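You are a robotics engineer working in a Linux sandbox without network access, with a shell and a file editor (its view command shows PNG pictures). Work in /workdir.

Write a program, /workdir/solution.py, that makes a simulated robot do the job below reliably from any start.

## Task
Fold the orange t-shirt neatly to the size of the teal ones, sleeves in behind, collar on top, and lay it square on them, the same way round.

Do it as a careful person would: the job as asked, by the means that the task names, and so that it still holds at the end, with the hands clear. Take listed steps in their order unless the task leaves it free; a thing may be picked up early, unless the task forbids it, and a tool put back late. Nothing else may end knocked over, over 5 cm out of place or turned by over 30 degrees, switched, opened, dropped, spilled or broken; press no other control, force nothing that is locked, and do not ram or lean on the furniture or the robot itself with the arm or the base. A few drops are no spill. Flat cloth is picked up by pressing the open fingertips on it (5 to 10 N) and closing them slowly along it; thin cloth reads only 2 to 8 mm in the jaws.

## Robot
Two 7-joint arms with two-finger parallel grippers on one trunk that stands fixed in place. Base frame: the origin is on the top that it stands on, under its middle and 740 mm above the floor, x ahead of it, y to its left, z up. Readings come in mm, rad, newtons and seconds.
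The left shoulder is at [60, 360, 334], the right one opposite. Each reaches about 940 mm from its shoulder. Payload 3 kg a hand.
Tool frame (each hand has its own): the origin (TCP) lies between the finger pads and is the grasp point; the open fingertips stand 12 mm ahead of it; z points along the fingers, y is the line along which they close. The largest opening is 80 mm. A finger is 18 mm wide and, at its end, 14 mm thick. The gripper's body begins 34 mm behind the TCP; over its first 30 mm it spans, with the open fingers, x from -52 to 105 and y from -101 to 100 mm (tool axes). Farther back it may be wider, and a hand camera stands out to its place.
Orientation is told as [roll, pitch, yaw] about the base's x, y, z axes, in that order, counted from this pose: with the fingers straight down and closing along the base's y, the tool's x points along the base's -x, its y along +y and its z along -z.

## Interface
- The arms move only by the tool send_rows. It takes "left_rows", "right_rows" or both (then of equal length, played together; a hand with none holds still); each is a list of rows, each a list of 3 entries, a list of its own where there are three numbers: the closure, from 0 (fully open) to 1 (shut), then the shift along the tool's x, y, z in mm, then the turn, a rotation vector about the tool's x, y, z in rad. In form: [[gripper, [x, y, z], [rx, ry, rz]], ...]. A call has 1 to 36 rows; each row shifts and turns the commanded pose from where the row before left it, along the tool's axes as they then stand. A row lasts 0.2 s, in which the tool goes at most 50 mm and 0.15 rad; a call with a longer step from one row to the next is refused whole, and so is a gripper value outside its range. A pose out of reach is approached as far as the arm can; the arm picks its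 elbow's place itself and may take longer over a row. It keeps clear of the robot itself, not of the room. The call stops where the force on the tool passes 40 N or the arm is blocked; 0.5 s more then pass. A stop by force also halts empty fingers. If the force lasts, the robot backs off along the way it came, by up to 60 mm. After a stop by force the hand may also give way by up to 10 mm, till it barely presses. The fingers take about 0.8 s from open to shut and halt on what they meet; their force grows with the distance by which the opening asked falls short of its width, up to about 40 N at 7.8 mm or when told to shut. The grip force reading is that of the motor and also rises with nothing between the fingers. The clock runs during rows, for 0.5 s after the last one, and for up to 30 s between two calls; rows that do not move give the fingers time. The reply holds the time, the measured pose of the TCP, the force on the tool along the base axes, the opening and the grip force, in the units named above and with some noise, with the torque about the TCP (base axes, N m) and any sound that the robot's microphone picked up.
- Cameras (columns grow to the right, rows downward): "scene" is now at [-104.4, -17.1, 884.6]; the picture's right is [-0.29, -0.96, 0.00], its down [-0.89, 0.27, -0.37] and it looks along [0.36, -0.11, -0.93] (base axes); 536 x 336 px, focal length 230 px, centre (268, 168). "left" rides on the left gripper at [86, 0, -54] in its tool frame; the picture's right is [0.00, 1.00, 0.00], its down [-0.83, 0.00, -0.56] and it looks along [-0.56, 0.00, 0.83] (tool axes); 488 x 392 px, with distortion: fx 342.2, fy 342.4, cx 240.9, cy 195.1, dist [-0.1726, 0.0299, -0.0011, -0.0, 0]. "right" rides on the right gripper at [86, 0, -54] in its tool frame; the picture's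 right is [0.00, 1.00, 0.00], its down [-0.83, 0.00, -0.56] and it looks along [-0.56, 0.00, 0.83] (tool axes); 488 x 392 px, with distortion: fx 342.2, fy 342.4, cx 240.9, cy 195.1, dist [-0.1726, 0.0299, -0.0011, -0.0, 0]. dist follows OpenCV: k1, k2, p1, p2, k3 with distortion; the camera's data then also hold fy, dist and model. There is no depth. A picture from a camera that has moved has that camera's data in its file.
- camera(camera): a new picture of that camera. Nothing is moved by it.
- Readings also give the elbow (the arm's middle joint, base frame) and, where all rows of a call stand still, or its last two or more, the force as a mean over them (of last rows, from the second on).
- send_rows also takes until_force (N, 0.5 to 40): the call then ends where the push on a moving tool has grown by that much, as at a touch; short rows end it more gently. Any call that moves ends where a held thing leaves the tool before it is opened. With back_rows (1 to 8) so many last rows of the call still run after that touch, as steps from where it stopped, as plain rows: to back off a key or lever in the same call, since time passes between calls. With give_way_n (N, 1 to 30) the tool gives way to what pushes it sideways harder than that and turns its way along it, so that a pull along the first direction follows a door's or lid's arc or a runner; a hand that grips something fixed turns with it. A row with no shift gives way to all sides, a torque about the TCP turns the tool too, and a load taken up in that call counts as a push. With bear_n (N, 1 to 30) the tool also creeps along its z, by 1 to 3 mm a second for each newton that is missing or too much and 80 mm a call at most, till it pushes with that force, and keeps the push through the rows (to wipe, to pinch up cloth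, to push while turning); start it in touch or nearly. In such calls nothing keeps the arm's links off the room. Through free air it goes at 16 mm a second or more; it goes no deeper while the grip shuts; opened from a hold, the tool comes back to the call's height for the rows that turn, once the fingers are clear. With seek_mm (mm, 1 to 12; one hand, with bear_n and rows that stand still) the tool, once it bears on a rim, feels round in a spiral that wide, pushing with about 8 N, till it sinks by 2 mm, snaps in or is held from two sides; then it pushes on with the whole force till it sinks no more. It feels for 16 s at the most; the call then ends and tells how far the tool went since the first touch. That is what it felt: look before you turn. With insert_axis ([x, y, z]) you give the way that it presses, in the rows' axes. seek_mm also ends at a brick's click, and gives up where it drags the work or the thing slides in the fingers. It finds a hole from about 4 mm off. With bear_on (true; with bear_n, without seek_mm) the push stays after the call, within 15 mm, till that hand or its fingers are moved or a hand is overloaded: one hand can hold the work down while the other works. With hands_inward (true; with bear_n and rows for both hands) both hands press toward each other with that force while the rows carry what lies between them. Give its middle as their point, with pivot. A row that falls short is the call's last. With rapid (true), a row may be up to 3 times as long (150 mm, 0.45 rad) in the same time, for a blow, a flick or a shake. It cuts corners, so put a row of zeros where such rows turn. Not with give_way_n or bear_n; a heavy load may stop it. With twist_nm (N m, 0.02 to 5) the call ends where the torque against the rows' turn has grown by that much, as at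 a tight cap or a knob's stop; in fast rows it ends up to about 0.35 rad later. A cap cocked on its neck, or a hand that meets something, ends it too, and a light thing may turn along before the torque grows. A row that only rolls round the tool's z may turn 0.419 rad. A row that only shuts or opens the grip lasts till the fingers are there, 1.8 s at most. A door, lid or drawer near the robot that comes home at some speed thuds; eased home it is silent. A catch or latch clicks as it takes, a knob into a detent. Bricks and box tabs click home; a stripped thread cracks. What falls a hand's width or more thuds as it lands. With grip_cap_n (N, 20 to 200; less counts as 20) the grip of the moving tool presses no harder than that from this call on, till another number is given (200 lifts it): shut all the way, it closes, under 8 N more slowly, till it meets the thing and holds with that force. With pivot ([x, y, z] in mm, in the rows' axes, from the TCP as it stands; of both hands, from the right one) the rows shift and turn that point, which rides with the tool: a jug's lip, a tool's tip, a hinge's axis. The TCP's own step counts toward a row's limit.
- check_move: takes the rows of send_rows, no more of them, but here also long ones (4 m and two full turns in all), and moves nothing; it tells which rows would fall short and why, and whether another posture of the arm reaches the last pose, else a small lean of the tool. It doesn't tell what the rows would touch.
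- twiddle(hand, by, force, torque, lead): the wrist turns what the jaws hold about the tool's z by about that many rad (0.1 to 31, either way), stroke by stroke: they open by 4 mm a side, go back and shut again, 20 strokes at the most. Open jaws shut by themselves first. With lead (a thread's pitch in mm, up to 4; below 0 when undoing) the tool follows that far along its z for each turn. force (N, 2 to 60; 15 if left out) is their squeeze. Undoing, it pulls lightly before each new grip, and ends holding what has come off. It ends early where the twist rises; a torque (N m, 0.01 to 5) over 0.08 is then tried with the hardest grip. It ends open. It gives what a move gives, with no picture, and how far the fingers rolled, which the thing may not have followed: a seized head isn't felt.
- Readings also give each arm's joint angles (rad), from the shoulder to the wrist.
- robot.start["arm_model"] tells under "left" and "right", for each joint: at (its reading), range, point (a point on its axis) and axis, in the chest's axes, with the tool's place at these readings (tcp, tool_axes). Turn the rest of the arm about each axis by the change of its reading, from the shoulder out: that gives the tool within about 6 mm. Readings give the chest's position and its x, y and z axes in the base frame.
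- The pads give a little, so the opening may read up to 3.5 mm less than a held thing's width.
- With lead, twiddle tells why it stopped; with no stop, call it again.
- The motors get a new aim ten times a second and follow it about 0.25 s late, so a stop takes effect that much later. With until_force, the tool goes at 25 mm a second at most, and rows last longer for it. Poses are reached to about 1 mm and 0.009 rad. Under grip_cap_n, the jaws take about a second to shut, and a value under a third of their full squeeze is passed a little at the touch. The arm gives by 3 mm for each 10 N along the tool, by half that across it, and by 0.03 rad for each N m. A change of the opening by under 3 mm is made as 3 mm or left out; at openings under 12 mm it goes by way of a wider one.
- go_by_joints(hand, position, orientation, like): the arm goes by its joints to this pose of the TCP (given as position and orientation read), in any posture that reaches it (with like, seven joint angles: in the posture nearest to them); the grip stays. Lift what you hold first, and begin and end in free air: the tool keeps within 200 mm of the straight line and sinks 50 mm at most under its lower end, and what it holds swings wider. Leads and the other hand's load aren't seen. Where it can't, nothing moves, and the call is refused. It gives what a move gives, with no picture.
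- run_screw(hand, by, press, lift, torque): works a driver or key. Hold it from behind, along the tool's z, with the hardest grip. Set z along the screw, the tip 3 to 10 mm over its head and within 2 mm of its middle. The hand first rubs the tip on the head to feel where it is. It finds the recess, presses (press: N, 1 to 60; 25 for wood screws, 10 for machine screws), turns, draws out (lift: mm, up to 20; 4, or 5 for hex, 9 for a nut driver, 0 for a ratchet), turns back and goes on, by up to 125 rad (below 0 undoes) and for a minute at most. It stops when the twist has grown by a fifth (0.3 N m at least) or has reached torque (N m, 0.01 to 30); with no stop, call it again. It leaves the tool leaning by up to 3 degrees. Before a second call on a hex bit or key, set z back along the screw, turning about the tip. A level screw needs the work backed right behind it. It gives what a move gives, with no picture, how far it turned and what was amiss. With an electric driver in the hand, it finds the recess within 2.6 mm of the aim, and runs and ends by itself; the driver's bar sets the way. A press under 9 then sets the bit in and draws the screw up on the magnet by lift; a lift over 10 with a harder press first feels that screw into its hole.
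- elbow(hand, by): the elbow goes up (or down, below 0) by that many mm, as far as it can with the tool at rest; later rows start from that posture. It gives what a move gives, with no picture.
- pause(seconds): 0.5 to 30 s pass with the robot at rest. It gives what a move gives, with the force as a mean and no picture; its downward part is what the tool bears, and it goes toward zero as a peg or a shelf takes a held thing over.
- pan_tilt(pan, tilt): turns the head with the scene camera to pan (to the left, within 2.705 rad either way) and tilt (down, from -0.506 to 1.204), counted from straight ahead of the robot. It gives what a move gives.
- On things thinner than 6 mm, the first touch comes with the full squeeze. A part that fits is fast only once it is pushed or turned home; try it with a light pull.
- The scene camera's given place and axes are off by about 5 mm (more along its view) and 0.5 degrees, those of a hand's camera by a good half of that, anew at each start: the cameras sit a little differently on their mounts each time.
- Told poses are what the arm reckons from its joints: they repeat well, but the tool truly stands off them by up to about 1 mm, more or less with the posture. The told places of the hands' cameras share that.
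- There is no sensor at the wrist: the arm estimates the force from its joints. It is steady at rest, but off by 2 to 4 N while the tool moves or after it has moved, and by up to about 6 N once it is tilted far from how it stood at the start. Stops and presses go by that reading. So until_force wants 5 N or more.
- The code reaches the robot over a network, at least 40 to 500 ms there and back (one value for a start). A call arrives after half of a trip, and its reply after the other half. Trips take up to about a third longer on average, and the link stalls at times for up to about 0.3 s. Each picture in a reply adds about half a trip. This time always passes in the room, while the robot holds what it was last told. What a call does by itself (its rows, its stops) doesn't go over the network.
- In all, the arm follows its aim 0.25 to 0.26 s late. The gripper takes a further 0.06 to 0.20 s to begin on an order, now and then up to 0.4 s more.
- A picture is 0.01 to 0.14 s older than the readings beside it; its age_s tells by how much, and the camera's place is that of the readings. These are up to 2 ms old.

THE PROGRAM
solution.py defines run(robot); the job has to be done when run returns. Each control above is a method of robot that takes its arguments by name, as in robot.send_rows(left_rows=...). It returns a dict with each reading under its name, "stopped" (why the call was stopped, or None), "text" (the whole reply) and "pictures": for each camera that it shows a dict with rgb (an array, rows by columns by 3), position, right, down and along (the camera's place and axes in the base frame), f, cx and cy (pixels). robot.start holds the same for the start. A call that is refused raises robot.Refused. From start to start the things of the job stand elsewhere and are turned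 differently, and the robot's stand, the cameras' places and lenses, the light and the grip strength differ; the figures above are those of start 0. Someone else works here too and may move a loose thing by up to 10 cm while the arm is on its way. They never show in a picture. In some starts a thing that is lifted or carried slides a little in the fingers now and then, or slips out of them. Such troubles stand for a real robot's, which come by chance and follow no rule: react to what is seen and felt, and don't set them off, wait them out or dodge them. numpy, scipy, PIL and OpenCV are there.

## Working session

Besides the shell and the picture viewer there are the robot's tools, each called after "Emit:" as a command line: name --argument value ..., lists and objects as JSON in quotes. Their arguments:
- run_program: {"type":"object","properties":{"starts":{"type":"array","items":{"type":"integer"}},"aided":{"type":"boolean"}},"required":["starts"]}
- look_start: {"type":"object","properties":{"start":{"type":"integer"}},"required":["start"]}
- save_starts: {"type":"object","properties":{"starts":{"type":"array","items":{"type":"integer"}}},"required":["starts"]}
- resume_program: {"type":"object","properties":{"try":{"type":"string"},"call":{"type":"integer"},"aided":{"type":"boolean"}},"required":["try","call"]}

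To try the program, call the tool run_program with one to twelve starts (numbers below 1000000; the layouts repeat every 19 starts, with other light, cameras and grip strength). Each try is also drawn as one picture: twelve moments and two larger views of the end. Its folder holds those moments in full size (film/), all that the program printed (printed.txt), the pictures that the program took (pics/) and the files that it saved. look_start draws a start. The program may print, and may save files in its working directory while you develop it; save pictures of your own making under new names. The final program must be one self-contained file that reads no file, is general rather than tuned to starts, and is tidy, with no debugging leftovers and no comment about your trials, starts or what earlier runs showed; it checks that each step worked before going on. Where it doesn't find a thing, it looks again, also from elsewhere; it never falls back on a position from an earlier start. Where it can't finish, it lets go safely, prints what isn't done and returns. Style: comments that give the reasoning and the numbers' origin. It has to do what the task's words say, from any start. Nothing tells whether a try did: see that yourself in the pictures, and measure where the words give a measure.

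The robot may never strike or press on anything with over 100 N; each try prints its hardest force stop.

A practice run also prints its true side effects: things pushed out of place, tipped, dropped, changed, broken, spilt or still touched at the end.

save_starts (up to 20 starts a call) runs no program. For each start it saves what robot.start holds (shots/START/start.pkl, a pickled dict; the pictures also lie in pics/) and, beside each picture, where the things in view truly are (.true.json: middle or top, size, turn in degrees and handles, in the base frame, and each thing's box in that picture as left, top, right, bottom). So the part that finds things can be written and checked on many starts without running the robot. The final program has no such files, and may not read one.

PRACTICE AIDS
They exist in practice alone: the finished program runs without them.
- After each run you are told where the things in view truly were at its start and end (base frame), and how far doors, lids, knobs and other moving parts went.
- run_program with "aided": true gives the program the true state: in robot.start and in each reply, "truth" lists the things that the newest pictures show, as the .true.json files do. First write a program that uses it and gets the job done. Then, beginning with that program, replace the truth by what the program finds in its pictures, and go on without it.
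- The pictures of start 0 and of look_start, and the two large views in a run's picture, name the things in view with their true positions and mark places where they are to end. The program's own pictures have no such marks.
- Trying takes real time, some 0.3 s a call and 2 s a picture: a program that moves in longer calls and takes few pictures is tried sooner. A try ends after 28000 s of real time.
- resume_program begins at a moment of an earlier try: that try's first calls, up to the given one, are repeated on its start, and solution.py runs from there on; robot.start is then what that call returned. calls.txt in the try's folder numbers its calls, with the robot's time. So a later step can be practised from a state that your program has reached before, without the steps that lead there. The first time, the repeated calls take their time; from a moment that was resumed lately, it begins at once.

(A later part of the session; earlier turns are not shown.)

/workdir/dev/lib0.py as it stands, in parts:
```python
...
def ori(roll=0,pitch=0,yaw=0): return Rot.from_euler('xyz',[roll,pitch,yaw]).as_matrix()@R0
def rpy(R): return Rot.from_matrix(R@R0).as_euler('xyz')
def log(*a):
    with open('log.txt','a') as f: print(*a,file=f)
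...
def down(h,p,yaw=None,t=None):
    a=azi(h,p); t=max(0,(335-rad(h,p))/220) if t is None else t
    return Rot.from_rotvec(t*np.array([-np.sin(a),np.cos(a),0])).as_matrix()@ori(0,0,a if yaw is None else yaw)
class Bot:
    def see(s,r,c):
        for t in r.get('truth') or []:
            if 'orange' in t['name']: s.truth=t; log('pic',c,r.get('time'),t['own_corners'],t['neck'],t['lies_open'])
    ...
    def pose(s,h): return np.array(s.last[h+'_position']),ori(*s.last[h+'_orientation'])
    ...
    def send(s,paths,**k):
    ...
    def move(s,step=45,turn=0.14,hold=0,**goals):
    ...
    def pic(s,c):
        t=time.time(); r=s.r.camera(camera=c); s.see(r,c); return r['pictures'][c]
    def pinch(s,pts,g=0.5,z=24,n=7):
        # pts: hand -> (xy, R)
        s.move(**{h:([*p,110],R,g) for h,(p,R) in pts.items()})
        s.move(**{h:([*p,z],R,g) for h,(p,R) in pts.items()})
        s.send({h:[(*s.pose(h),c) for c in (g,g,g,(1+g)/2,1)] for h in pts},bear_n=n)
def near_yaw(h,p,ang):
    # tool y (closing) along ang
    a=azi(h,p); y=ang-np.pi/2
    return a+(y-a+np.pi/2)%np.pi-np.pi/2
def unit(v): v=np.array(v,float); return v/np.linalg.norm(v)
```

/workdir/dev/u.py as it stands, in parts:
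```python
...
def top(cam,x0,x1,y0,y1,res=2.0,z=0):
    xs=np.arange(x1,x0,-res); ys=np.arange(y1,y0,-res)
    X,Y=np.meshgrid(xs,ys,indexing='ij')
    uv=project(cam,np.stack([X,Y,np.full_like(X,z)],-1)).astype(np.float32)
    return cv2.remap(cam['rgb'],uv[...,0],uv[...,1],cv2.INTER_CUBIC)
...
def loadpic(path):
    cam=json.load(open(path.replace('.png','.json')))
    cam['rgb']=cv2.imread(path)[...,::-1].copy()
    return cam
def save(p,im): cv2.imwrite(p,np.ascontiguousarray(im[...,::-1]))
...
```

View /tmp/m0.png

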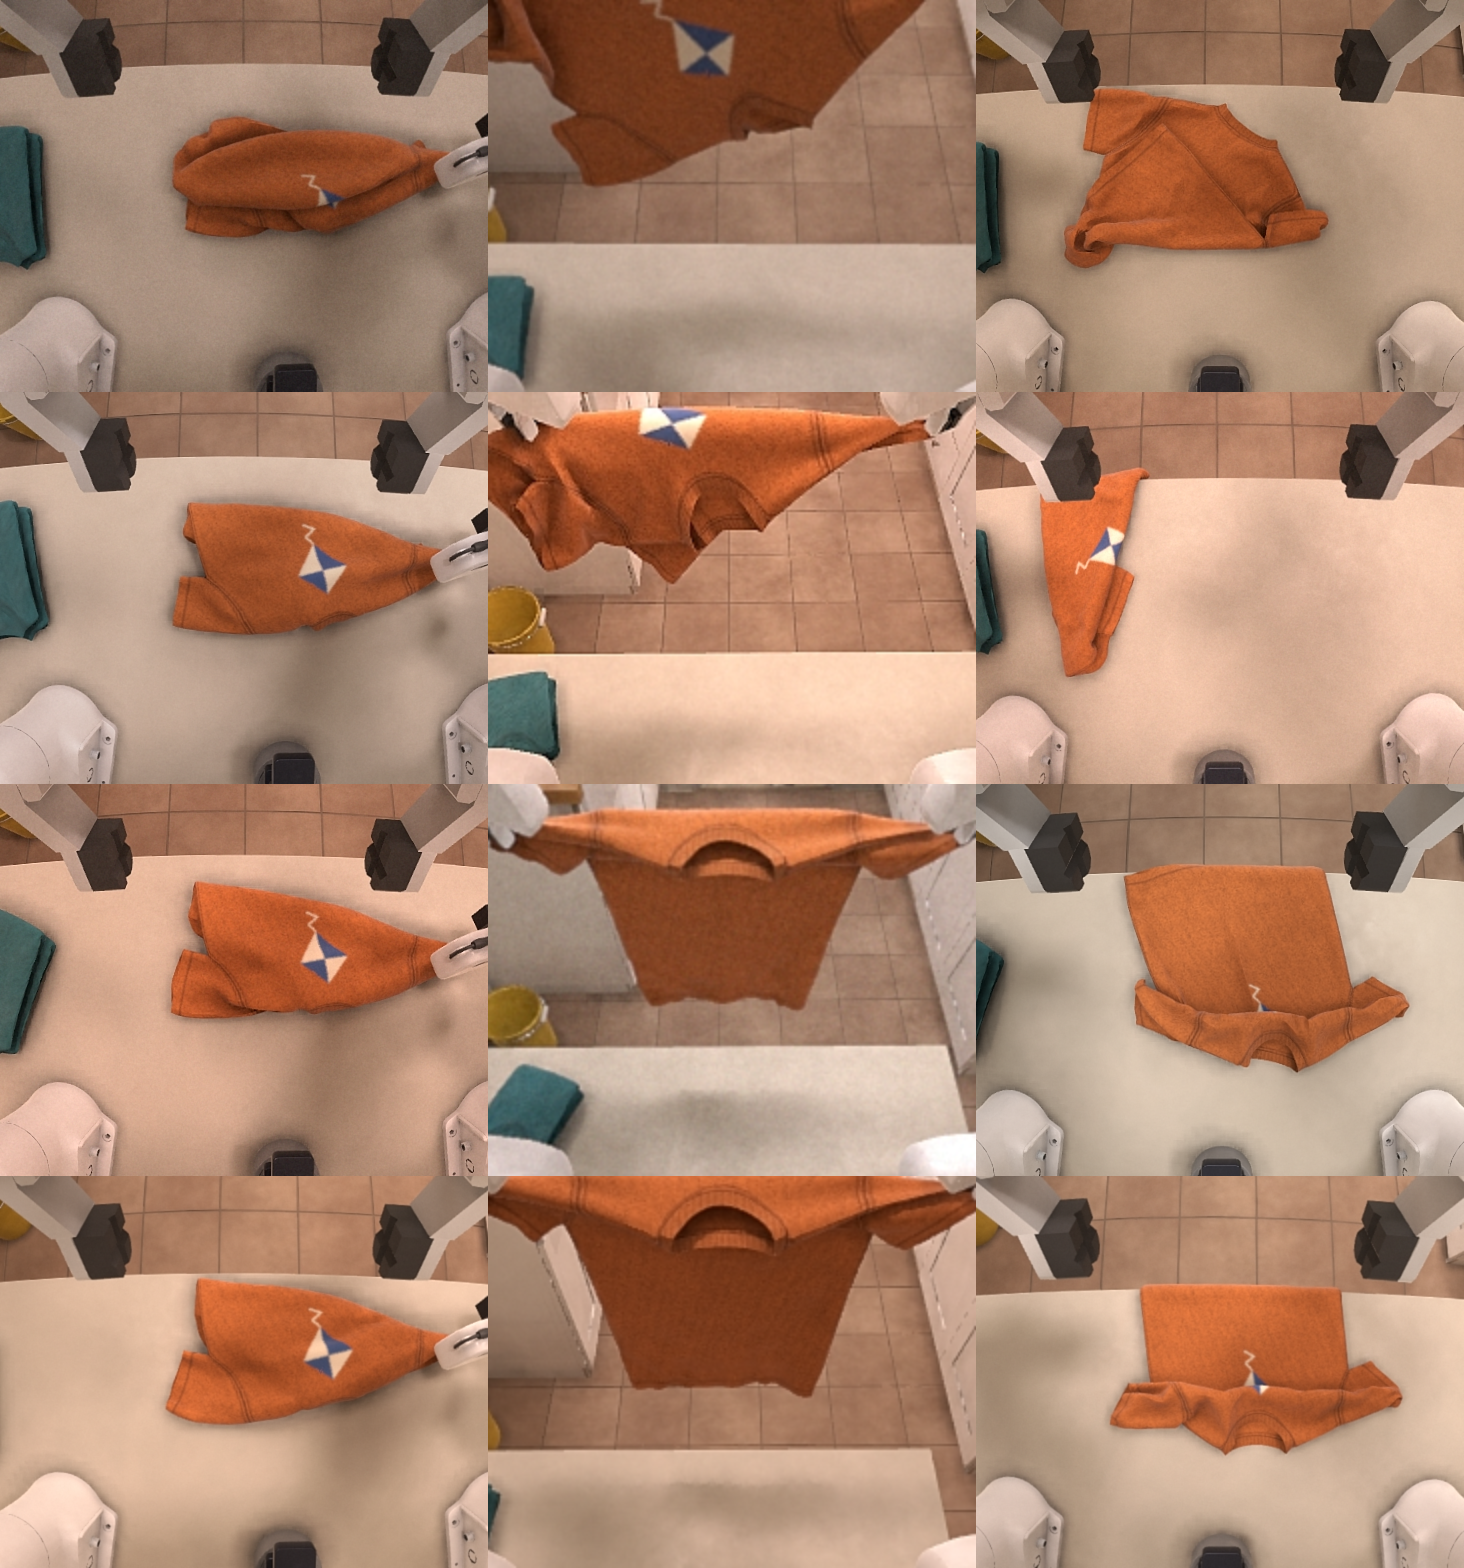

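```bash
cd /workdir; python3 - <<'E'
s=open('dev/lib0.py').read()
s=s.replace("""def near_yaw""","",0)
old=s[s.index("    def pinch("):s.index("def near_yaw")]
new='''    def pinch(s,pts,g=0.5,z=22,n=7,pat=0):
        s.move(**{h:([*p,100],R,g) for h,(p,R) in pts.items()})
        s.move(**{h:([*p,z],R,g) for h,(p,R) in pts.items()})
        s.send({h:[(*s.pose(h),c) for c in [(g,g,g,1),(g,g,g,g,g,g,1),(g,g,g,(1+g)/2,1)][pat]] for h in pts},bear_n=n)
    def path(s,W,step=40,tail=[],**k):
        # W: hand -> list of (p,R)
        P={h:[] for h in W}; cur={h:s.pose(h) for h in W}
        for i in range(len(next(iter(W.values())))):
            n=1;G={}
            for h in W:
                p,R=cur[h]; q,Q=W[h][i]; q=np.array(q,float); w=Rot.from_matrix(R.T@Q).as_rotvec(); G[h]=(p,R,q,w)
                n=max(n,int(np.ceil(np.linalg.norm(q-p)/step)),int(np.ceil(np.linalg.norm(w)/.14))); cur[h]=(q,Q)
            for h,(p,R,q,w) in G.items(): P[h]+=[(p+(q-p)*j/n,R@Rot.from_rotvec(w*j/n).as_matrix(),s.grip[h]) for j in range(1,n+1)]
        for h in W: P[h]+=[(cur[h][0]+[0,0,dz],cur[h][1],g) for dz,g in tail]
        return s.send(P,**k)
'''
s=s.replace(old,new)
open('dev/lib0.py','w').write(s)
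E
cat > dev/e6.py <<'E'
REL=[(0,1),(0,.55),(25,.55),(70,.55),(110,.55)]
def dn(h,p,yaw=None): return (np.array(p,float),down(h,p,yaw))
def look(b):
    b.move(left=([380,300,380],down('left',[380,300],-1.0)),right=([360,-20,450],ori(0,0.59,0)))
    b.pic('right')
    cs=np.array(b.truth['own_corners'])[:,:2]; return cs,np.array(b.truth['neck'][:2])
def run(robot):
    b=Bot(robot); b.see(robot.start,'start')
    b.last=robot.pan_tilt(pan=0,tilt=1.15)
    T=b.truth; var,pat={226:(0,0),256:(1,0),316:(0,1),271:(1,1),288:(0,0),295:(1,0)}[int(T['centre'][0])]
    log('var',var,pat)
    for k in range(3):
        T=b.truth; c=np.array(T['own_corners'][3]); m=np.array(T['centre']); d=unit((m-c)[:2])
        if k==0: b.move(left=([400,330,330],ori(0,0,0)))
        p=c[:2]+d*(7+3*k)
        b.pinch({'right':(p,down('right',p,near_yaw('right',p,np.arctan2(d[1],d[0])+np.pi/2)))},z=22,pat=pat)
        if b.last['right_finger_gap']>1: b.move(right=([300,0,640],down('right',[320,0],t=-0.3)),hold=1)
        if b.last['right_finger_gap']>1 and not b.last['stopped']: break
        b.move(right=([400,-200,300],ori(),0.5)); b.pic('scene')
    b.path({'right':[dn('right',[300,160,520]),dn('right',[330,-280,60])]})
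    b.pic('scene')
    cs=np.array(b.truth['own_corners']); m=np.array(b.truth['centre'])
    c=cs[2]; d=unit((m-c)[:2]); p=c[:2]+d*14
    b.pinch({'left':(p,down('left',p,near_yaw('left',p,np.arctan2(d[1],d[0])+np.pi/2)))},z=21,pat=pat)
    def two(pts,**k): b.path({h:[dn(h,[x,sg*w,z],-sg*.9) for x,w,z in pts] for h,sg in(('left',1),('right',-1))},**k)
    two([(380,200,500),(380,248,500)],tail=[(0,1)])
    b.pic('scene')
    if var==0:
        two([(130,245,420),(130,245,350),(480,245,50)],tail=REL)
    else:
        two([(560,245,350),(560,245,120),(290,245,50)],tail=REL)
    cs,nk=look(b)
    def side(a,c): return {'left':a,'right':c} if a[1]>c[1] else {'left':c,'right':a}
    if var==0:
        S=side(cs[0],cs[1]); e=unit(S['left']-S['right']); n=np.array([e[1],-e[0]])
        P={'left':S['left']-e*14+n*12,'right':S['right']+e*14+n*12}
        b.pinch({h:(p,down(h,p)) for h,p in P.items()},pat=pat)
        two([(380,138,560)],tail=[(0,1)]*2); b.pic('scene')
        two([(560,138,480),(560,138,200),(330,138,150),(90,138,40)],tail=REL)
    else:
        e=np.array([0,1.]); P={'left':nk+[42,115],'right':nk+[42,-115]}
        b.pinch({h:(p,down(h,p,-sg*np.pi/2)) for (h,p),sg in zip(P.items(),(1,-1))},pat=pat)
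        two([(380,112,560)],tail=[(0,1)]*2); b.pic('scene')
        two([(110,112,460),(100,112,400),(455,112,40)],tail=REL)
    cs,nk=look(b)
    hm=(cs[0]+cs[1])/2; up=unit(nk-hm); e=np.array([-up[1],up[0]]); log('dims',np.linalg.norm(nk-hm),np.linalg.norm(cs[0]-cs[1]),np.linalg.norm(cs[2]-cs[3]))
    for h,sg in (('left',1),('right',-1)):
        for S in (side(cs[2],cs[3]),side(cs[0],cs[1])):
            c=S[h]; u=(c-hm)@e; hem=(c-hm)@up<100
            p=c-e*sg*14+up*(16 if hem else -8); u=(p-hm)@e; D=2*(abs(u)-90); q=p-e*sg*D
            b.pinch({h:(p,down(h,p,0 if not hem else None))},pat=pat)
            y0=rpy(b.pose(h)[1])[2]
            W=[]
            for f in (.15,.35,.5,.65,.85,1):
                x=p+(q-p)*f; W.append(dn(h,[*x,22+10*f+0.62*D/2*np.sin(np.pi*f)**.8],y0 if not hem else None))
            b.path({h:W},tail=REL,step=35)
        b.move(**{h:([400,sg*330,330],down(h,[400,sg*330],-sg*1.0))}); b.pic('scene')
    cs,nk=look(b)
    hm=(cs[0]+cs[1])/2; up=unit(nk-hm); e=np.array([-up[1],up[0]])
    P={'left':nk-up*22+e*75,'right':nk-up*22-e*75}; a=np.arctan2(up[1],up[0])
    Y={'left':a-np.pi/2,'right':a+np.pi/2}
    b.pinch({h:(p,down(h,p,Y[h])) for h,p in P.items()},z=26,g=.35,pat=pat)
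    D=2*(215-30)
    b.path({h:[dn(h,[*(p-up*D*f),22+18*f+0.7*D/2*np.sin(np.pi*f)**.8],Y[h]) for f in (.1,.3,.5,.7,.9,1)] for h,p in P.items()},tail=REL,step=35)
    look(b); b.pic('scene')
E
cat dev/lib0.py dev/e6.py > solution.py
```

```text
(no output)
```

Emit:
run_program --starts '[1,2,3,8,11,13]' --aided true

```text
start 1: the program ran to its end; ended at 115 s after 53 calls; force stops 1, the hardest at 60 N; side effects: none; picture: runs/009_start1/film.png
truly, at the start (base frame, mm): orange t-shirt middle [226.0, 44.0, 22.0], its own corners (two of the hem, then the upper outer ends) [[281.0, 49.0, 3.0], [220.0, 40.0, 2.0], [216.0, 114.0, 1.0], [228.0, -79.0, 2.0]], the middle of its top edge [171.0, 27.0, 2.0], 22% lying open; folded teal t-shirt middle [289.0, 472.0, 31.0], turned 93.0 degrees; folded teal t-shirt middle [278.0, 466.0, 10.0], turned 91.0 degrees
truly, at the end (base frame, mm): orange t-shirt middle [244.0, -238.0, 21.0], its own corners (two of the hem, then the upper outer ends) [[181.0, -331.0, 2.0], [352.0, -306.0, 2.0], [282.0, -180.0, 1.0], [282.0, -315.0, 38.0]], the middle of its top edge [236.0, -198.0, 42.0], 21% lying open; folded teal t-shirt middle [289.0, 472.0, 31.0], turned 93.0 degrees; folded teal t-shirt middle [278.0, 466.0, 10.0], turned 91.0 degrees

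start 2: the program ran to its end; ended at 106 s after 53 calls; force stops 1, the hardest at 40 N; side effects: kite tee on the floor; picture: runs/009_start2/film.png
truly, at the start (base frame, mm): orange t-shirt middle [295.0, 92.0, 22.0], its own corners (two of the hem, then the upper outer ends) [[345.0, 116.0, 3.0], [291.0, 86.0, 2.0], [262.0, 154.0, 1.0], [341.0, -22.0, 2.0]], the middle of its top edge [250.0, 57.0, 2.0], 22% lying open; folded teal t-shirt middle [292.0, 431.0, 31.0], turned 91.0 degrees; folded teal t-shirt middle [282.0, 426.0, 10.0], turned 89.0 degrees
truly, at the end (base frame, mm): folded teal t-shirt middle [292.0, 431.0, 31.0], turned 91.0 degrees; folded teal t-shirt middle [282.0, 426.0, 10.0], turned 89.0 degrees

start 3: the program ran to its end; ended at 124 s after 53 calls; force stops 1, the hardest at 47 N; side effects: kite tee on the floor; picture: runs/009_start3/film.png
truly, at the start (base frame, mm): orange t-shirt middle [256.0, -8.0, 22.0], its own corners (two of the hem, then the upper outer ends) [[302.0, 23.0, 3.0], [253.0, -15.0, 2.0], [213.0, 48.0, 1.0], [318.0, -114.0, 2.0]], the middle of its top edge [216.0, -50.0, 2.0], 22% lying open; folded teal t-shirt middle [282.0, 493.0, 31.0], turned 60.0 degrees; folded teal t-shirt middle [273.0, 490.0, 10.0], turned 57.0 degrees
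truly, at the end (base frame, mm): folded teal t-shirt middle [282.0, 493.0, 31.0], turned 60.0 degrees; folded teal t-shirt middle [273.0, 490.0, 10.0], turned 57.0 degrees

start 8: the program ran to its end; ended at 98 s after 53 calls; force stops 2, the hardest at 53 N; side effects: kite tee is still touched; picture: runs/009_start8/film.png
truly, at the start (base frame, mm): orange t-shirt middle [316.0, 21.0, 22.0], its own corners (two of the hem, then the upper outer ends) [[367.0, 43.0, 3.0], [311.0, 16.0, 2.0], [285.0, 84.0, 1.0], [356.0, -95.0, 2.0]], the middle of its top edge [269.0, -12.0, 2.0], 22% lying open; folded teal t-shirt middle [276.0, 472.0, 31.0], turned 82.0 degrees; folded teal t-shirt middle [267.0, 476.0, 10.0], turned 79.0 degrees
truly, at the end (base frame, mm): orange t-shirt middle [202.0, -254.0, 25.0], its own corners (two of the hem, then the upper outer ends) [[202.0, -237.0, 5.0], [322.0, -280.0, 2.0], [241.0, -241.0, 1.0], [153.0, -302.0, 46.0]], the middle of its top edge [146.0, -274.0, 22.0], 22% lying open; folded teal t-shirt middle [276.0, 472.0, 31.0], turned 82.0 degrees; folded teal t-shirt middle [267.0, 476.0, 10.0], turned 79.0 degrees

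start 11: the program ran to its end; ended at 126 s after 53 calls; force stops 2, the hardest at 82 N; side effects: kite tee on the floor; picture: runs/009_start11/film.png
truly, at the start (base frame, mm): orange t-shirt middle [271.0, 30.0, 22.0], its own corners (two of the hem, then the upper outer ends) [[321.0, 54.0, 3.0], [267.0, 24.0, 2.0], [237.0, 91.0, 1.0], [317.0, -84.0, 2.0]], the middle of its top edge [226.0, -6.0, 2.0], 22% lying open; folded teal t-shirt middle [306.0, 483.0, 31.0], turned 102.0 degrees; folded teal t-shirt middle [296.0, 471.0, 10.0], turned 100.0 degrees
truly, at the end (base frame, mm): orange t-shirt middle [538.0, -197.0, -728.0], its own corners (two of the hem, then the upper outer ends) [[455.0, -233.0, -715.0], [408.0, -305.0, -738.0], [435.0, -146.0, -739.0], [789.0, -159.0, -738.0]], the middle of its top edge [557.0, -178.0, -710.0], 43% lying open; folded teal t-shirt middle [306.0, 483.0, 31.0], turned 102.0 degrees; folded teal t-shirt middle [296.0, 471.0, 10.0], turned 100.0 degrees

start 13: the program ran to its end; ended at 99 s after 53 calls; force stops 1, the hardest at 48 N; side effects: none; picture: runs/009_start13/film.png
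truly, at the start (base frame, mm): orange t-shirt middle [288.0, 42.0, 22.0], its own corners (two of the hem, then the upper outer ends) [[326.0, 82.0, 3.0], [286.0, 35.0, 2.0], [234.0, 87.0, 1.0], [371.0, -49.0, 2.0]], the middle of its top edge [258.0, -8.0, 2.0], 22% lying open; folded teal t-shirt middle [300.0, 484.0, 31.0], turned 68.0 degrees; folded teal t-shirt middle [290.0, 480.0, 10.0], turned 66.0 degrees
truly, at the end (base frame, mm): orange t-shirt middle [274.0, -227.0, 17.0], its own corners (two of the hem, then the upper outer ends) [[215.0, -201.0, 8.0], [309.0, -257.0, 1.0], [297.0, -233.0, 1.0], [290.0, -90.0, 1.0]], the middle of its top edge [269.0, -215.0, 36.0], 24% lying open; folded teal t-shirt middle [300.0, 484.0, 31.0], turned 68.0 degrees; folded teal t-shirt middle [290.0, 480.0, 10.0], turned 66.0 degrees
```

```bash
cd /workdir; grep -E "^(var|dims)|stopped" runs/009*/log.txt | cut -c9-200; cd dev; cat > sheet.py <<'E'
import sys,glob
from u import *
run=sys.argv[1]; starts=sys.argv[2].split(','); cams=sys.argv[3].split(','); res=float(sys.argv[4]) if len(sys.argv)>4 else 2
rows=[]
for s in starts:
    r=[]
    for p in sorted(glob.glob(f'../runs/{run}_start{s}/pics/*.png')):
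        n=p.split('/')[-1]
        if n.startswith('000') or not any(c in n for c in cams): continue
        im=top(loadpic(p),0,560,-340,340,res); cv2.putText(im,s+':'+n[:5],(3,14),0,.5,(0,0,255),1); r.append(im)
    rows.append(r)
n=max(map(len,rows))
save('/tmp/m0.png',np.vstack([np.hstack(r+[r[0]*0]*(n-len(r))) for r in rows]))
E
python3 sheet.py 009 1,8,13,2,3,11 right 2
```

```text
_start1/log.txt:var 0 0
_start1/log.txt:t=48.5 real=3.2 n=9 stopped in row 4 (right hand): the force on the tool passed its limit at 60 N (the readings are from after the stop) (hand on the other arm); the commanded 
_start1/log.txt:t=60.3 real=8.7 n=30 stopped in row 25 (left hand): the arm was blocked (arm near the other arm); the commanded pose is now the measured one ('left', [162.7, 139.3, 74.5], [-0.
_start1/log.txt:dims 113.40414454507383 151.40013210033868 216.6333307688362
_start1/log.txt:t=107.8 real=1.8 n=9 stopped in row 1 (left hand): the arm was blocked (arm near the other arm); the commanded pose is now the measured one ('left', [254.1, -17.7, 213.2], [0.0
_start1/log.txt:t=110.9 real=2.2 n=28 stopped in row 1 (left hand): the arm was blocked (hand on the other arm); the commanded pose is now the measured one ('left', [253.6, -17.7, 207.9], [0.8
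_start11/log.txt:var 1 1
_start11/log.txt:dims 155.02015997927495 85.98255637046388 354.2386201418473
_start11/log.txt:t=98.6 real=2.1 n=7 stopped in row 7 (right hand): the force on the tool passed its limit at 40 N (the readings are from after the stop); the commanded pose is now the measure
_start11/log.txt:t=100.3 real=2.8 n=14 stopped in row 2 (right hand): the force on the tool passed its limit at 82 N (the readings are from after the stop); the commanded pose is now the measu
_start13/log.txt:var 0 0
_start13/log.txt:dims 14.705441169852742 110.27692415006868 214.46211786700232
_start13/log.txt:t=83.1 real=8.6 n=11 stopped in row 2 (right hand): the force on the tool passed its limit at 48 N (the readings are from after the stop); the commanded pose is now the measur
_start2/log.txt:var 1 0
_start2/log.txt:dims 46.219584593546486 64.00781202322104 286.8030683238936
_start2/log.txt:t=80.2 real=1.4 n=11 stopped in row 2 (right hand): the force on the tool passed its limit at 40 N (the readings are from after the stop); the commanded pose is now the measure
_start3/log.txt:var 1 0
_start3/log.txt:dims 61.74544517614235 65.19202405202648 281.70374509402603
_start3/log.txt:t=94.7 real=1.6 n=11 stopped in row 3 (right hand): the force on the tool passed its limit at 47 N (the readings are from after the stop); the commanded pose is now the measure
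_start8/log.txt:var 0 1
_start8/log.txt:t=29.8 real=39.1 n=26 stopped in row 7 (right hand): the arm was blocked (upper arm on something outside); the commanded pose is now the measured one ('left', [186.4, 247.0, 43
_start8/log.txt:dims 104.03124530639822 152.6106156202772 106.5269918846862
_start8/log.txt:t=58.9 real=8.9 n=11 stopped in row 3 (left hand): the force on the tool passed its limit at 47 N (the readings are from after the stop); the commanded pose is now the measured
_start8/log.txt:t=91.6 real=9.5 n=13 stopped in row 2 (right hand): the force on the tool passed its limit at 53 N (the readings are from after the stop) (hand on the other arm); the commanded
```

View /tmp/m0.png

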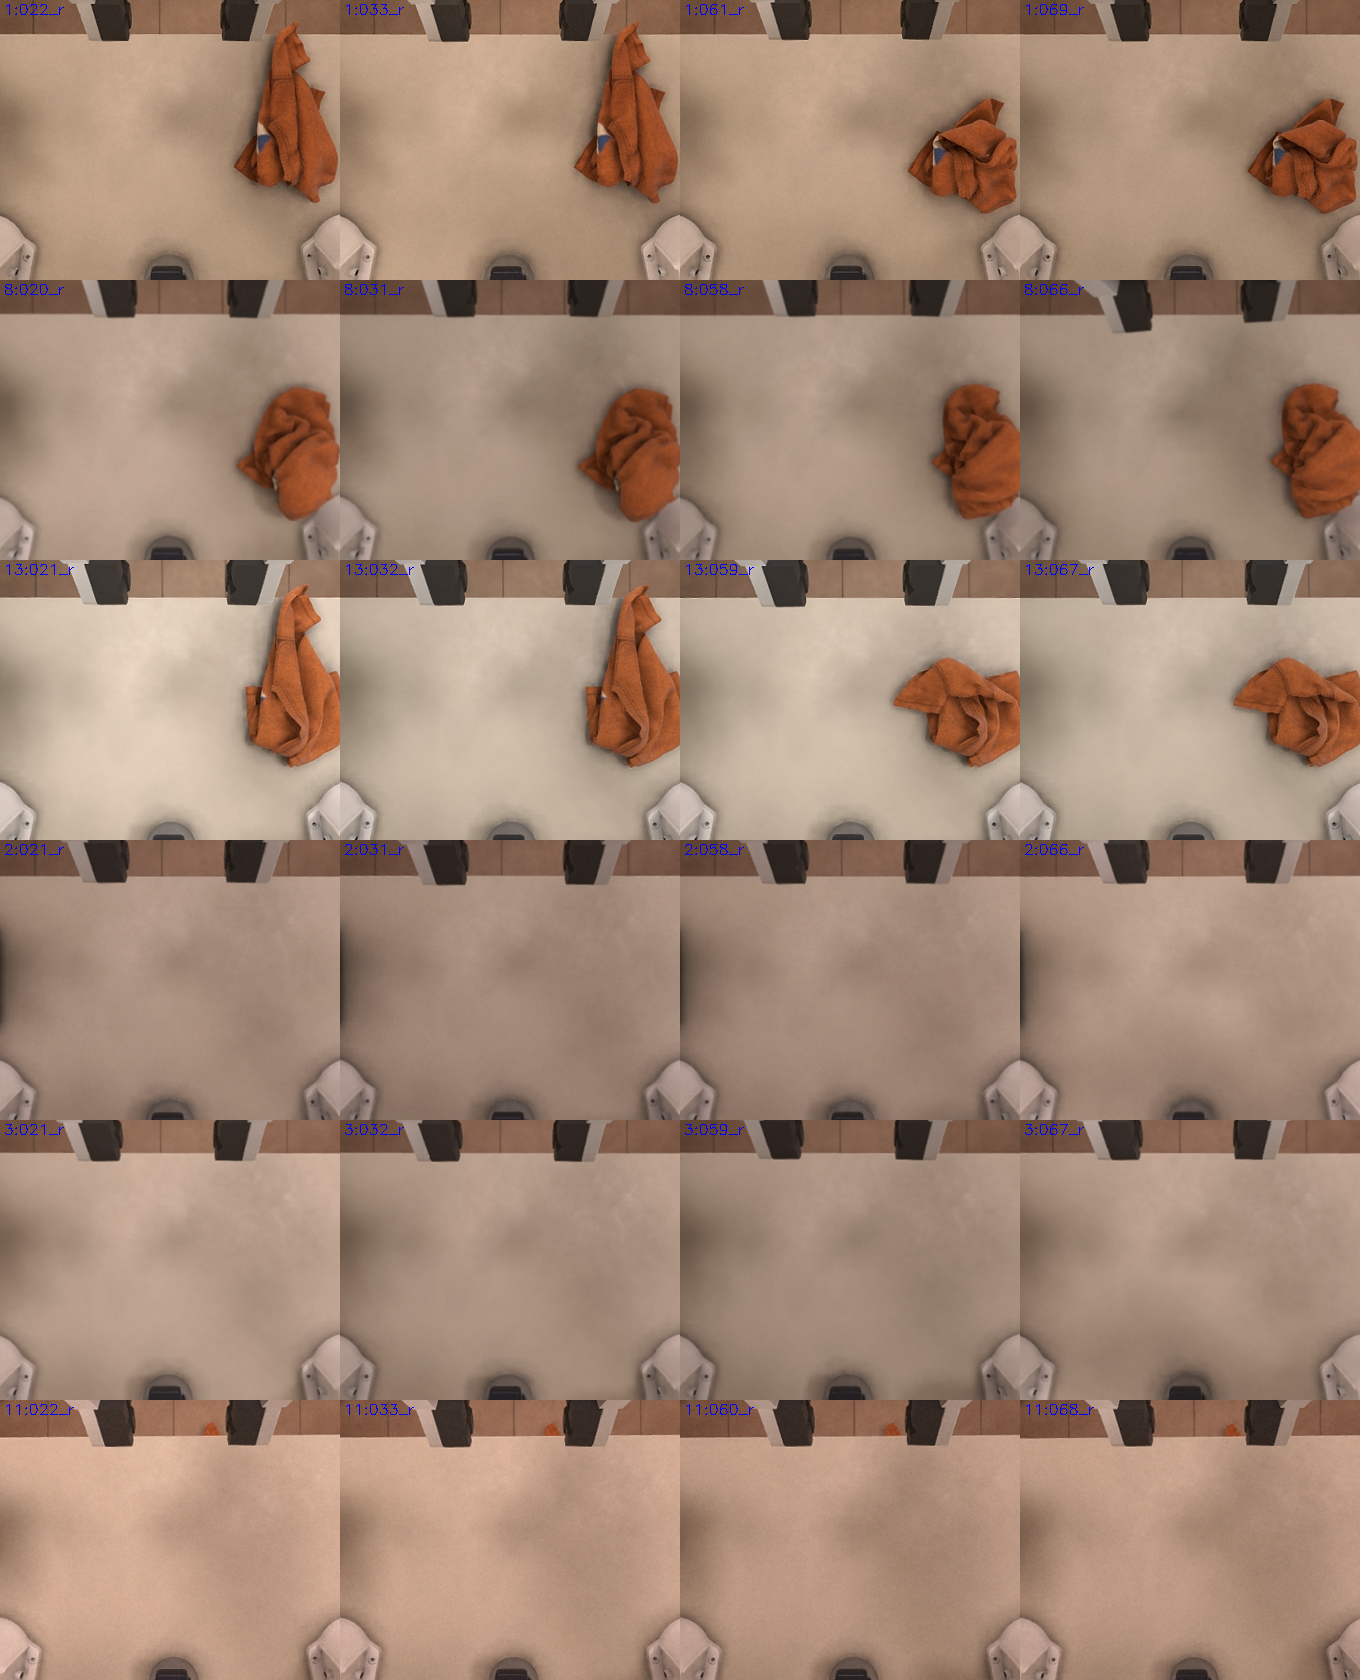

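```bash
cd /workdir; for s in 1 2 3 8 11 13; do echo == $s; sed -E 's/, \[[-0-9., ]*\]\)/)/g; s/real=[0-9.]* //' runs/009_start$s/log.txt | sed -n '4,15p' | cut -c1-170; done
```

```text
== 1
t=5.7 n=12 None ('right', [228.0, -72.4, 100.5], [0.8, -0.2, -1.5], 40.0)
t=7.0 n=2 None ('right', [227.4, -71.2, 21.8], [0.6, -0.1, -0.9], 40.0)
t=13.3 n=4 None ('right', [227.8, -70.9, 14.7], [1.8, 0.5, 7.4], 3.7)
t=17.3 n=16 None ('right', [302.2, 1.5, 636.9], [-1.6, 0.2, -1.2], 3.3)
t=19.2 n=21 None ('right', [299.3, 156.6, 521.5], [0.7, 0.6, -1.5], 3.3)
pic scene None [[289.0, 143.0, 169.0], [308.0, 128.0, 17.0], [292.0, 204.0, 57.0], [297.0, 152.0, 514.0]] [253.0, 167.0, 281.0] 0.14
t=22.6 n=9 None ('left', [297.9, 191.4, 99.7], [1.0, -0.5, 1.2], 40.0)
t=26.1 n=2 None ('left', [298.2, 190.5, 21.3], [-0.4, -1.1, 2.4], 40.0)
t=28.0 n=4 None ('left', [298.3, 191.3, 17.1], [0.7, -0.2, 1.1], 0.0)
t=32.0 n=16 None ('left', [380.8, 248.4, 500.1], [0.6, -2.5, 0.4], 0.0) ('right', [381.7, -247.2, 499.6], [0.0, 0.9, -0.4], 3.3)
pic scene None [[320.0, -182.0, 154.0], [302.0, -133.0, 8.0], [411.0, -137.0, 33.0], [378.0, -251.0, 491.0]] [396.0, -118.0, 280.0] 0.14
t=39.0 n=26 None ('left', [480.9, 246.1, 160.3], [0.1, -0.1, -2.0], 35.9) ('right', [479.0, -245.6, 160.6], [0.5, 0.6, -0.4], 36.6)
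== 2
t=5.9 n=14 None ('right', [338.6, -15.4, 100.5], [5.3, -0.8, 3.0], 40.0)
t=6.9 n=2 None ('right', [338.5, -15.2, 22.1], [4.0, -2.0, 3.6], 40.0)
t=9.8 n=4 None ('right', [338.5, -15.4, 15.7], [0.9, -0.5, 4.8], 2.2)
t=13.5 n=15 None ('right', [300.8, 0.0, 638.7], [2.1, -0.3, 0.9], 2.2)
t=15.1 n=21 None ('right', [299.8, 156.1, 524.0], [1.4, -1.2, 1.8], 2.2)
pic scene None [[272.0, 195.0, 166.0], [323.0, 162.0, 9.0], [246.0, 234.0, 48.0], [298.0, 152.0, 507.0]] [269.0, 140.0, 265.0] 0.13
t=17.9 n=7 None ('left', [256.2, 223.8, 100.1], [-0.8, 3.0, 2.3], 40.0)
t=21.3 n=2 None ('left', [255.9, 224.1, 21.3], [-0.6, 2.5, 0.8], 40.0)
t=23.3 n=4 None ('left', [253.5, 225.6, 15.7], [0.9, 3.4, 4.5], 0.0)
t=27.1 n=16 None ('left', [377.2, 250.3, 499.0], [0.6, 1.9, -0.1], 0.0) ('right', [381.5, -247.5, 500.2], [0.3, -1.2, 1.0], 2.2)
pic scene None [[379.0, -232.0, 138.0], [389.0, -266.0, 2.0], [363.0, -184.0, 17.0], [378.0, -251.0, 483.0]] [350.0, -276.0, 243.0] 0.11
t=33.2 n=24 None ('left', [289.3, 245.6, 161.0], [-0.7, 2.6, -0.5], 35.8) ('right', [289.7, -244.3, 159.9], [3.6, 0.7, 1.0], 36.2)
== 3
t=6.9 n=16 None ('right', [314.2, -107.8, 99.9], [-1.0, 0.6, 1.3], 40.0)
t=8.3 n=2 None ('right', [315.0, -108.0, 22.4], [0.0, 0.9, 2.9], 40.0)
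t=11.5 n=4 None ('right', [315.4, -108.0, 15.7], [-0.8, -1.1, 7.6], 2.1)
t=15.6 n=16 None ('right', [302.1, -0.3, 638.4], [-0.7, -0.9, 1.6], 2.0)
t=18.3 n=21 None ('right', [300.0, 155.3, 523.0], [-1.1, -0.5, 0.0], 2.0)
pic scene None [[277.0, 190.0, 163.0], [337.0, 164.0, 9.0], [245.0, 238.0, 48.0], [298.0, 151.0, 507.0]] [278.0, 139.0, 262.0] 0.14
t=21.6 n=7 None ('left', [254.0, 229.0, 100.3], [1.7, -1.8, -1.2], 40.0)
t=25.4 n=2 None ('left', [257.1, 229.0, 21.2], [1.9, -0.6, -0.9], 40.0)
t=27.5 n=4 None ('left', [254.8, 229.8, 15.5], [1.5, -2.8, 2.9], 0.0)
t=31.7 n=16 None ('left', [379.5, 247.3, 498.9], [1.4, 0.3, -0.3], 0.0) ('right', [381.3, -247.7, 500.3], [-1.4, 0.3, 1.1], 2.0)
pic scene None [[369.0, -215.0, 141.0], [395.0, -267.0, 2.0], [342.0, -188.0, 18.0], [378.0, -251.0, 484.0]] [362.0, -284.0, 242.0] 0.11
t=39.3 n=24 None ('left', [290.2, 244.7, 160.1], [0.2, -2.2, -0.7], 36.0) ('right', [290.4, -242.2, 160.5], [-0.5, 0.9, 0.3], 36.0)
== 8
t=5.8 n=14 None ('right', [353.5, -88.1, 99.1], [0.5, -0.6, 0.1], 39.9)
t=6.8 n=2 None ('right', [354.1, -89.2, 21.6], [-0.1, -0.4, 1.8], 39.9)
t=9.4 n=7 None ('right', [354.2, -88.4, 14.8], [0.8, 1.0, 5.4], 2.8)
t=13.2 n=16 None ('right', [302.1, 0.6, 637.8], [0.6, -0.5, -0.6], 2.8)
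t=14.9 n=21 None ('right', [300.3, 154.7, 524.4], [-0.3, -1.3, 0.3], 2.8)
pic scene None [[301.0, 196.0, 171.0], [305.0, 152.0, 20.0], [282.0, 224.0, 62.0], [297.0, 149.0, 513.0]] [233.0, 145.0, 293.0] 0.14
t=17.3 n=8 None ('left', [288.4, 211.6, 100.4], [-0.6, 2.4, -0.6], 39.9)
t=20.8 n=2 None ('left', [289.5, 211.8, 20.0], [-0.7, -2.2, -2.2], 39.9)
t=23.2 n=7 None ('left', [288.1, 212.5, 15.6], [-0.4, -1.2, 1.8], 0.0)
t=27.0 n=16 None ('left', [378.5, 250.7, 499.6], [-1.8, -0.6, -1.7], 0.0) ('right', [379.6, -247.9, 499.9], [-0.5, 0.3, 0.9], 2.8)
pic scene None [[407.0, -198.0, 146.0], [397.0, -289.0, 2.0], [379.0, -205.0, 33.0], [375.0, -253.0, 489.0]] [330.0, -210.0, 262.0] 0.15
t=29.8 n=26 stopped in row 7 (right hand): the arm was blocked (upper arm on something outside); the commanded pose is now the measured one ('left', [186.4, 247.0, 437.4]
== 11
t=6.7 n=14 None ('right', [314.0, -78.0, 100.7], [0.8, -1.0, 0.1], 40.0)
t=8.0 n=2 None ('right', [314.9, -77.6, 21.9], [-0.3, -0.8, 0.9], 40.0)
t=15.1 n=7 None ('right', [315.1, -76.7, 14.9], [0.7, -0.1, 6.5], 3.5)
t=18.9 n=15 None ('right', [302.0, 0.3, 637.0], [2.0, -0.9, 0.2], 3.4)
t=20.7 n=21 None ('right', [300.2, 154.8, 524.3], [0.7, -0.7, 0.6], 3.4)
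pic scene None [[300.0, 171.0, 168.0], [307.0, 130.0, 19.0], [293.0, 206.0, 56.0], [297.0, 149.0, 514.0]] [230.0, 147.0, 289.0] 0.14
t=24.5 n=9 None ('left', [297.7, 192.4, 99.9], [-0.1, 1.2, 0.8], 40.0)
t=28.2 n=2 None ('left', [298.8, 192.9, 20.7], [0.0, 1.1, -0.1], 40.0)
t=30.8 n=7 None ('left', [298.0, 194.4, 14.9], [0.5, 0.1, 1.3], 0.0)
t=34.9 n=16 None ('left', [377.8, 248.0, 499.8], [1.7, 0.4, 0.6], 0.0) ('right', [378.4, -248.5, 498.9], [0.4, -0.1, -1.0], 3.4)
pic scene None [[399.0, -245.0, 143.0], [371.0, -288.0, 2.0], [397.0, -150.0, 35.0], [375.0, -253.0, 489.0]] [358.0, -216.0, 252.0] 0.13
t=41.4 n=24 None ('left', [289.9, 244.6, 160.2], [0.5, 2.6, 0.2], 36.0) ('right', [290.7, -245.0, 161.1], [-1.5, -1.9, -0.9], 36.5)
== 13
t=6.8 n=17 None ('right', [366.4, -44.1, 100.2], [0.2, 0.4, 0.3], 40.0)
t=7.8 n=2 None ('right', [365.5, -43.6, 21.8], [1.7, -0.9, 0.3], 40.0)
t=9.9 n=4 None ('right', [366.9, -43.0, 14.3], [1.8, 0.8, 7.0], 2.9)
t=13.7 n=16 None ('right', [302.3, 2.6, 637.8], [-0.9, 0.8, 0.2], 2.8)
t=15.5 n=21 None ('right', [300.9, 157.3, 522.4], [0.5, -0.9, -1.1], 2.8)
pic scene None [[304.0, 182.0, 167.0], [308.0, 148.0, 19.0], [295.0, 222.0, 60.0], [299.0, 153.0, 514.0]] [233.0, 172.0, 288.0] 0.14
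t=18.1 n=9 None ('left', [300.1, 208.3, 99.4], [-0.4, 0.0, -0.4], 40.0)
t=21.8 n=2 None ('left', [300.6, 209.0, 21.8], [0.3, -0.7, 0.7], 40.0)
t=23.6 n=4 None ('left', [299.7, 210.5, 16.5], [0.3, -0.6, 0.6], 0.0)
t=27.4 n=16 None ('left', [379.4, 247.1, 499.8], [0.4, -0.8, 0.3], 0.0) ('right', [379.3, -248.0, 499.5], [0.6, 1.0, -1.1], 2.8)
pic scene None [[418.0, -228.0, 144.0], [387.0, -282.0, 2.0], [388.0, -219.0, 30.0], [376.0, -251.0, 491.0]] [343.0, -186.0, 261.0] 0.14
t=34.2 n=26 None ('left', [479.8, 245.4, 160.0], [1.1, -1.5, -0.6], 36.0) ('right', [478.6, -245.2, 160.3], [0.8, 1.1, -2.0], 35.8)
```

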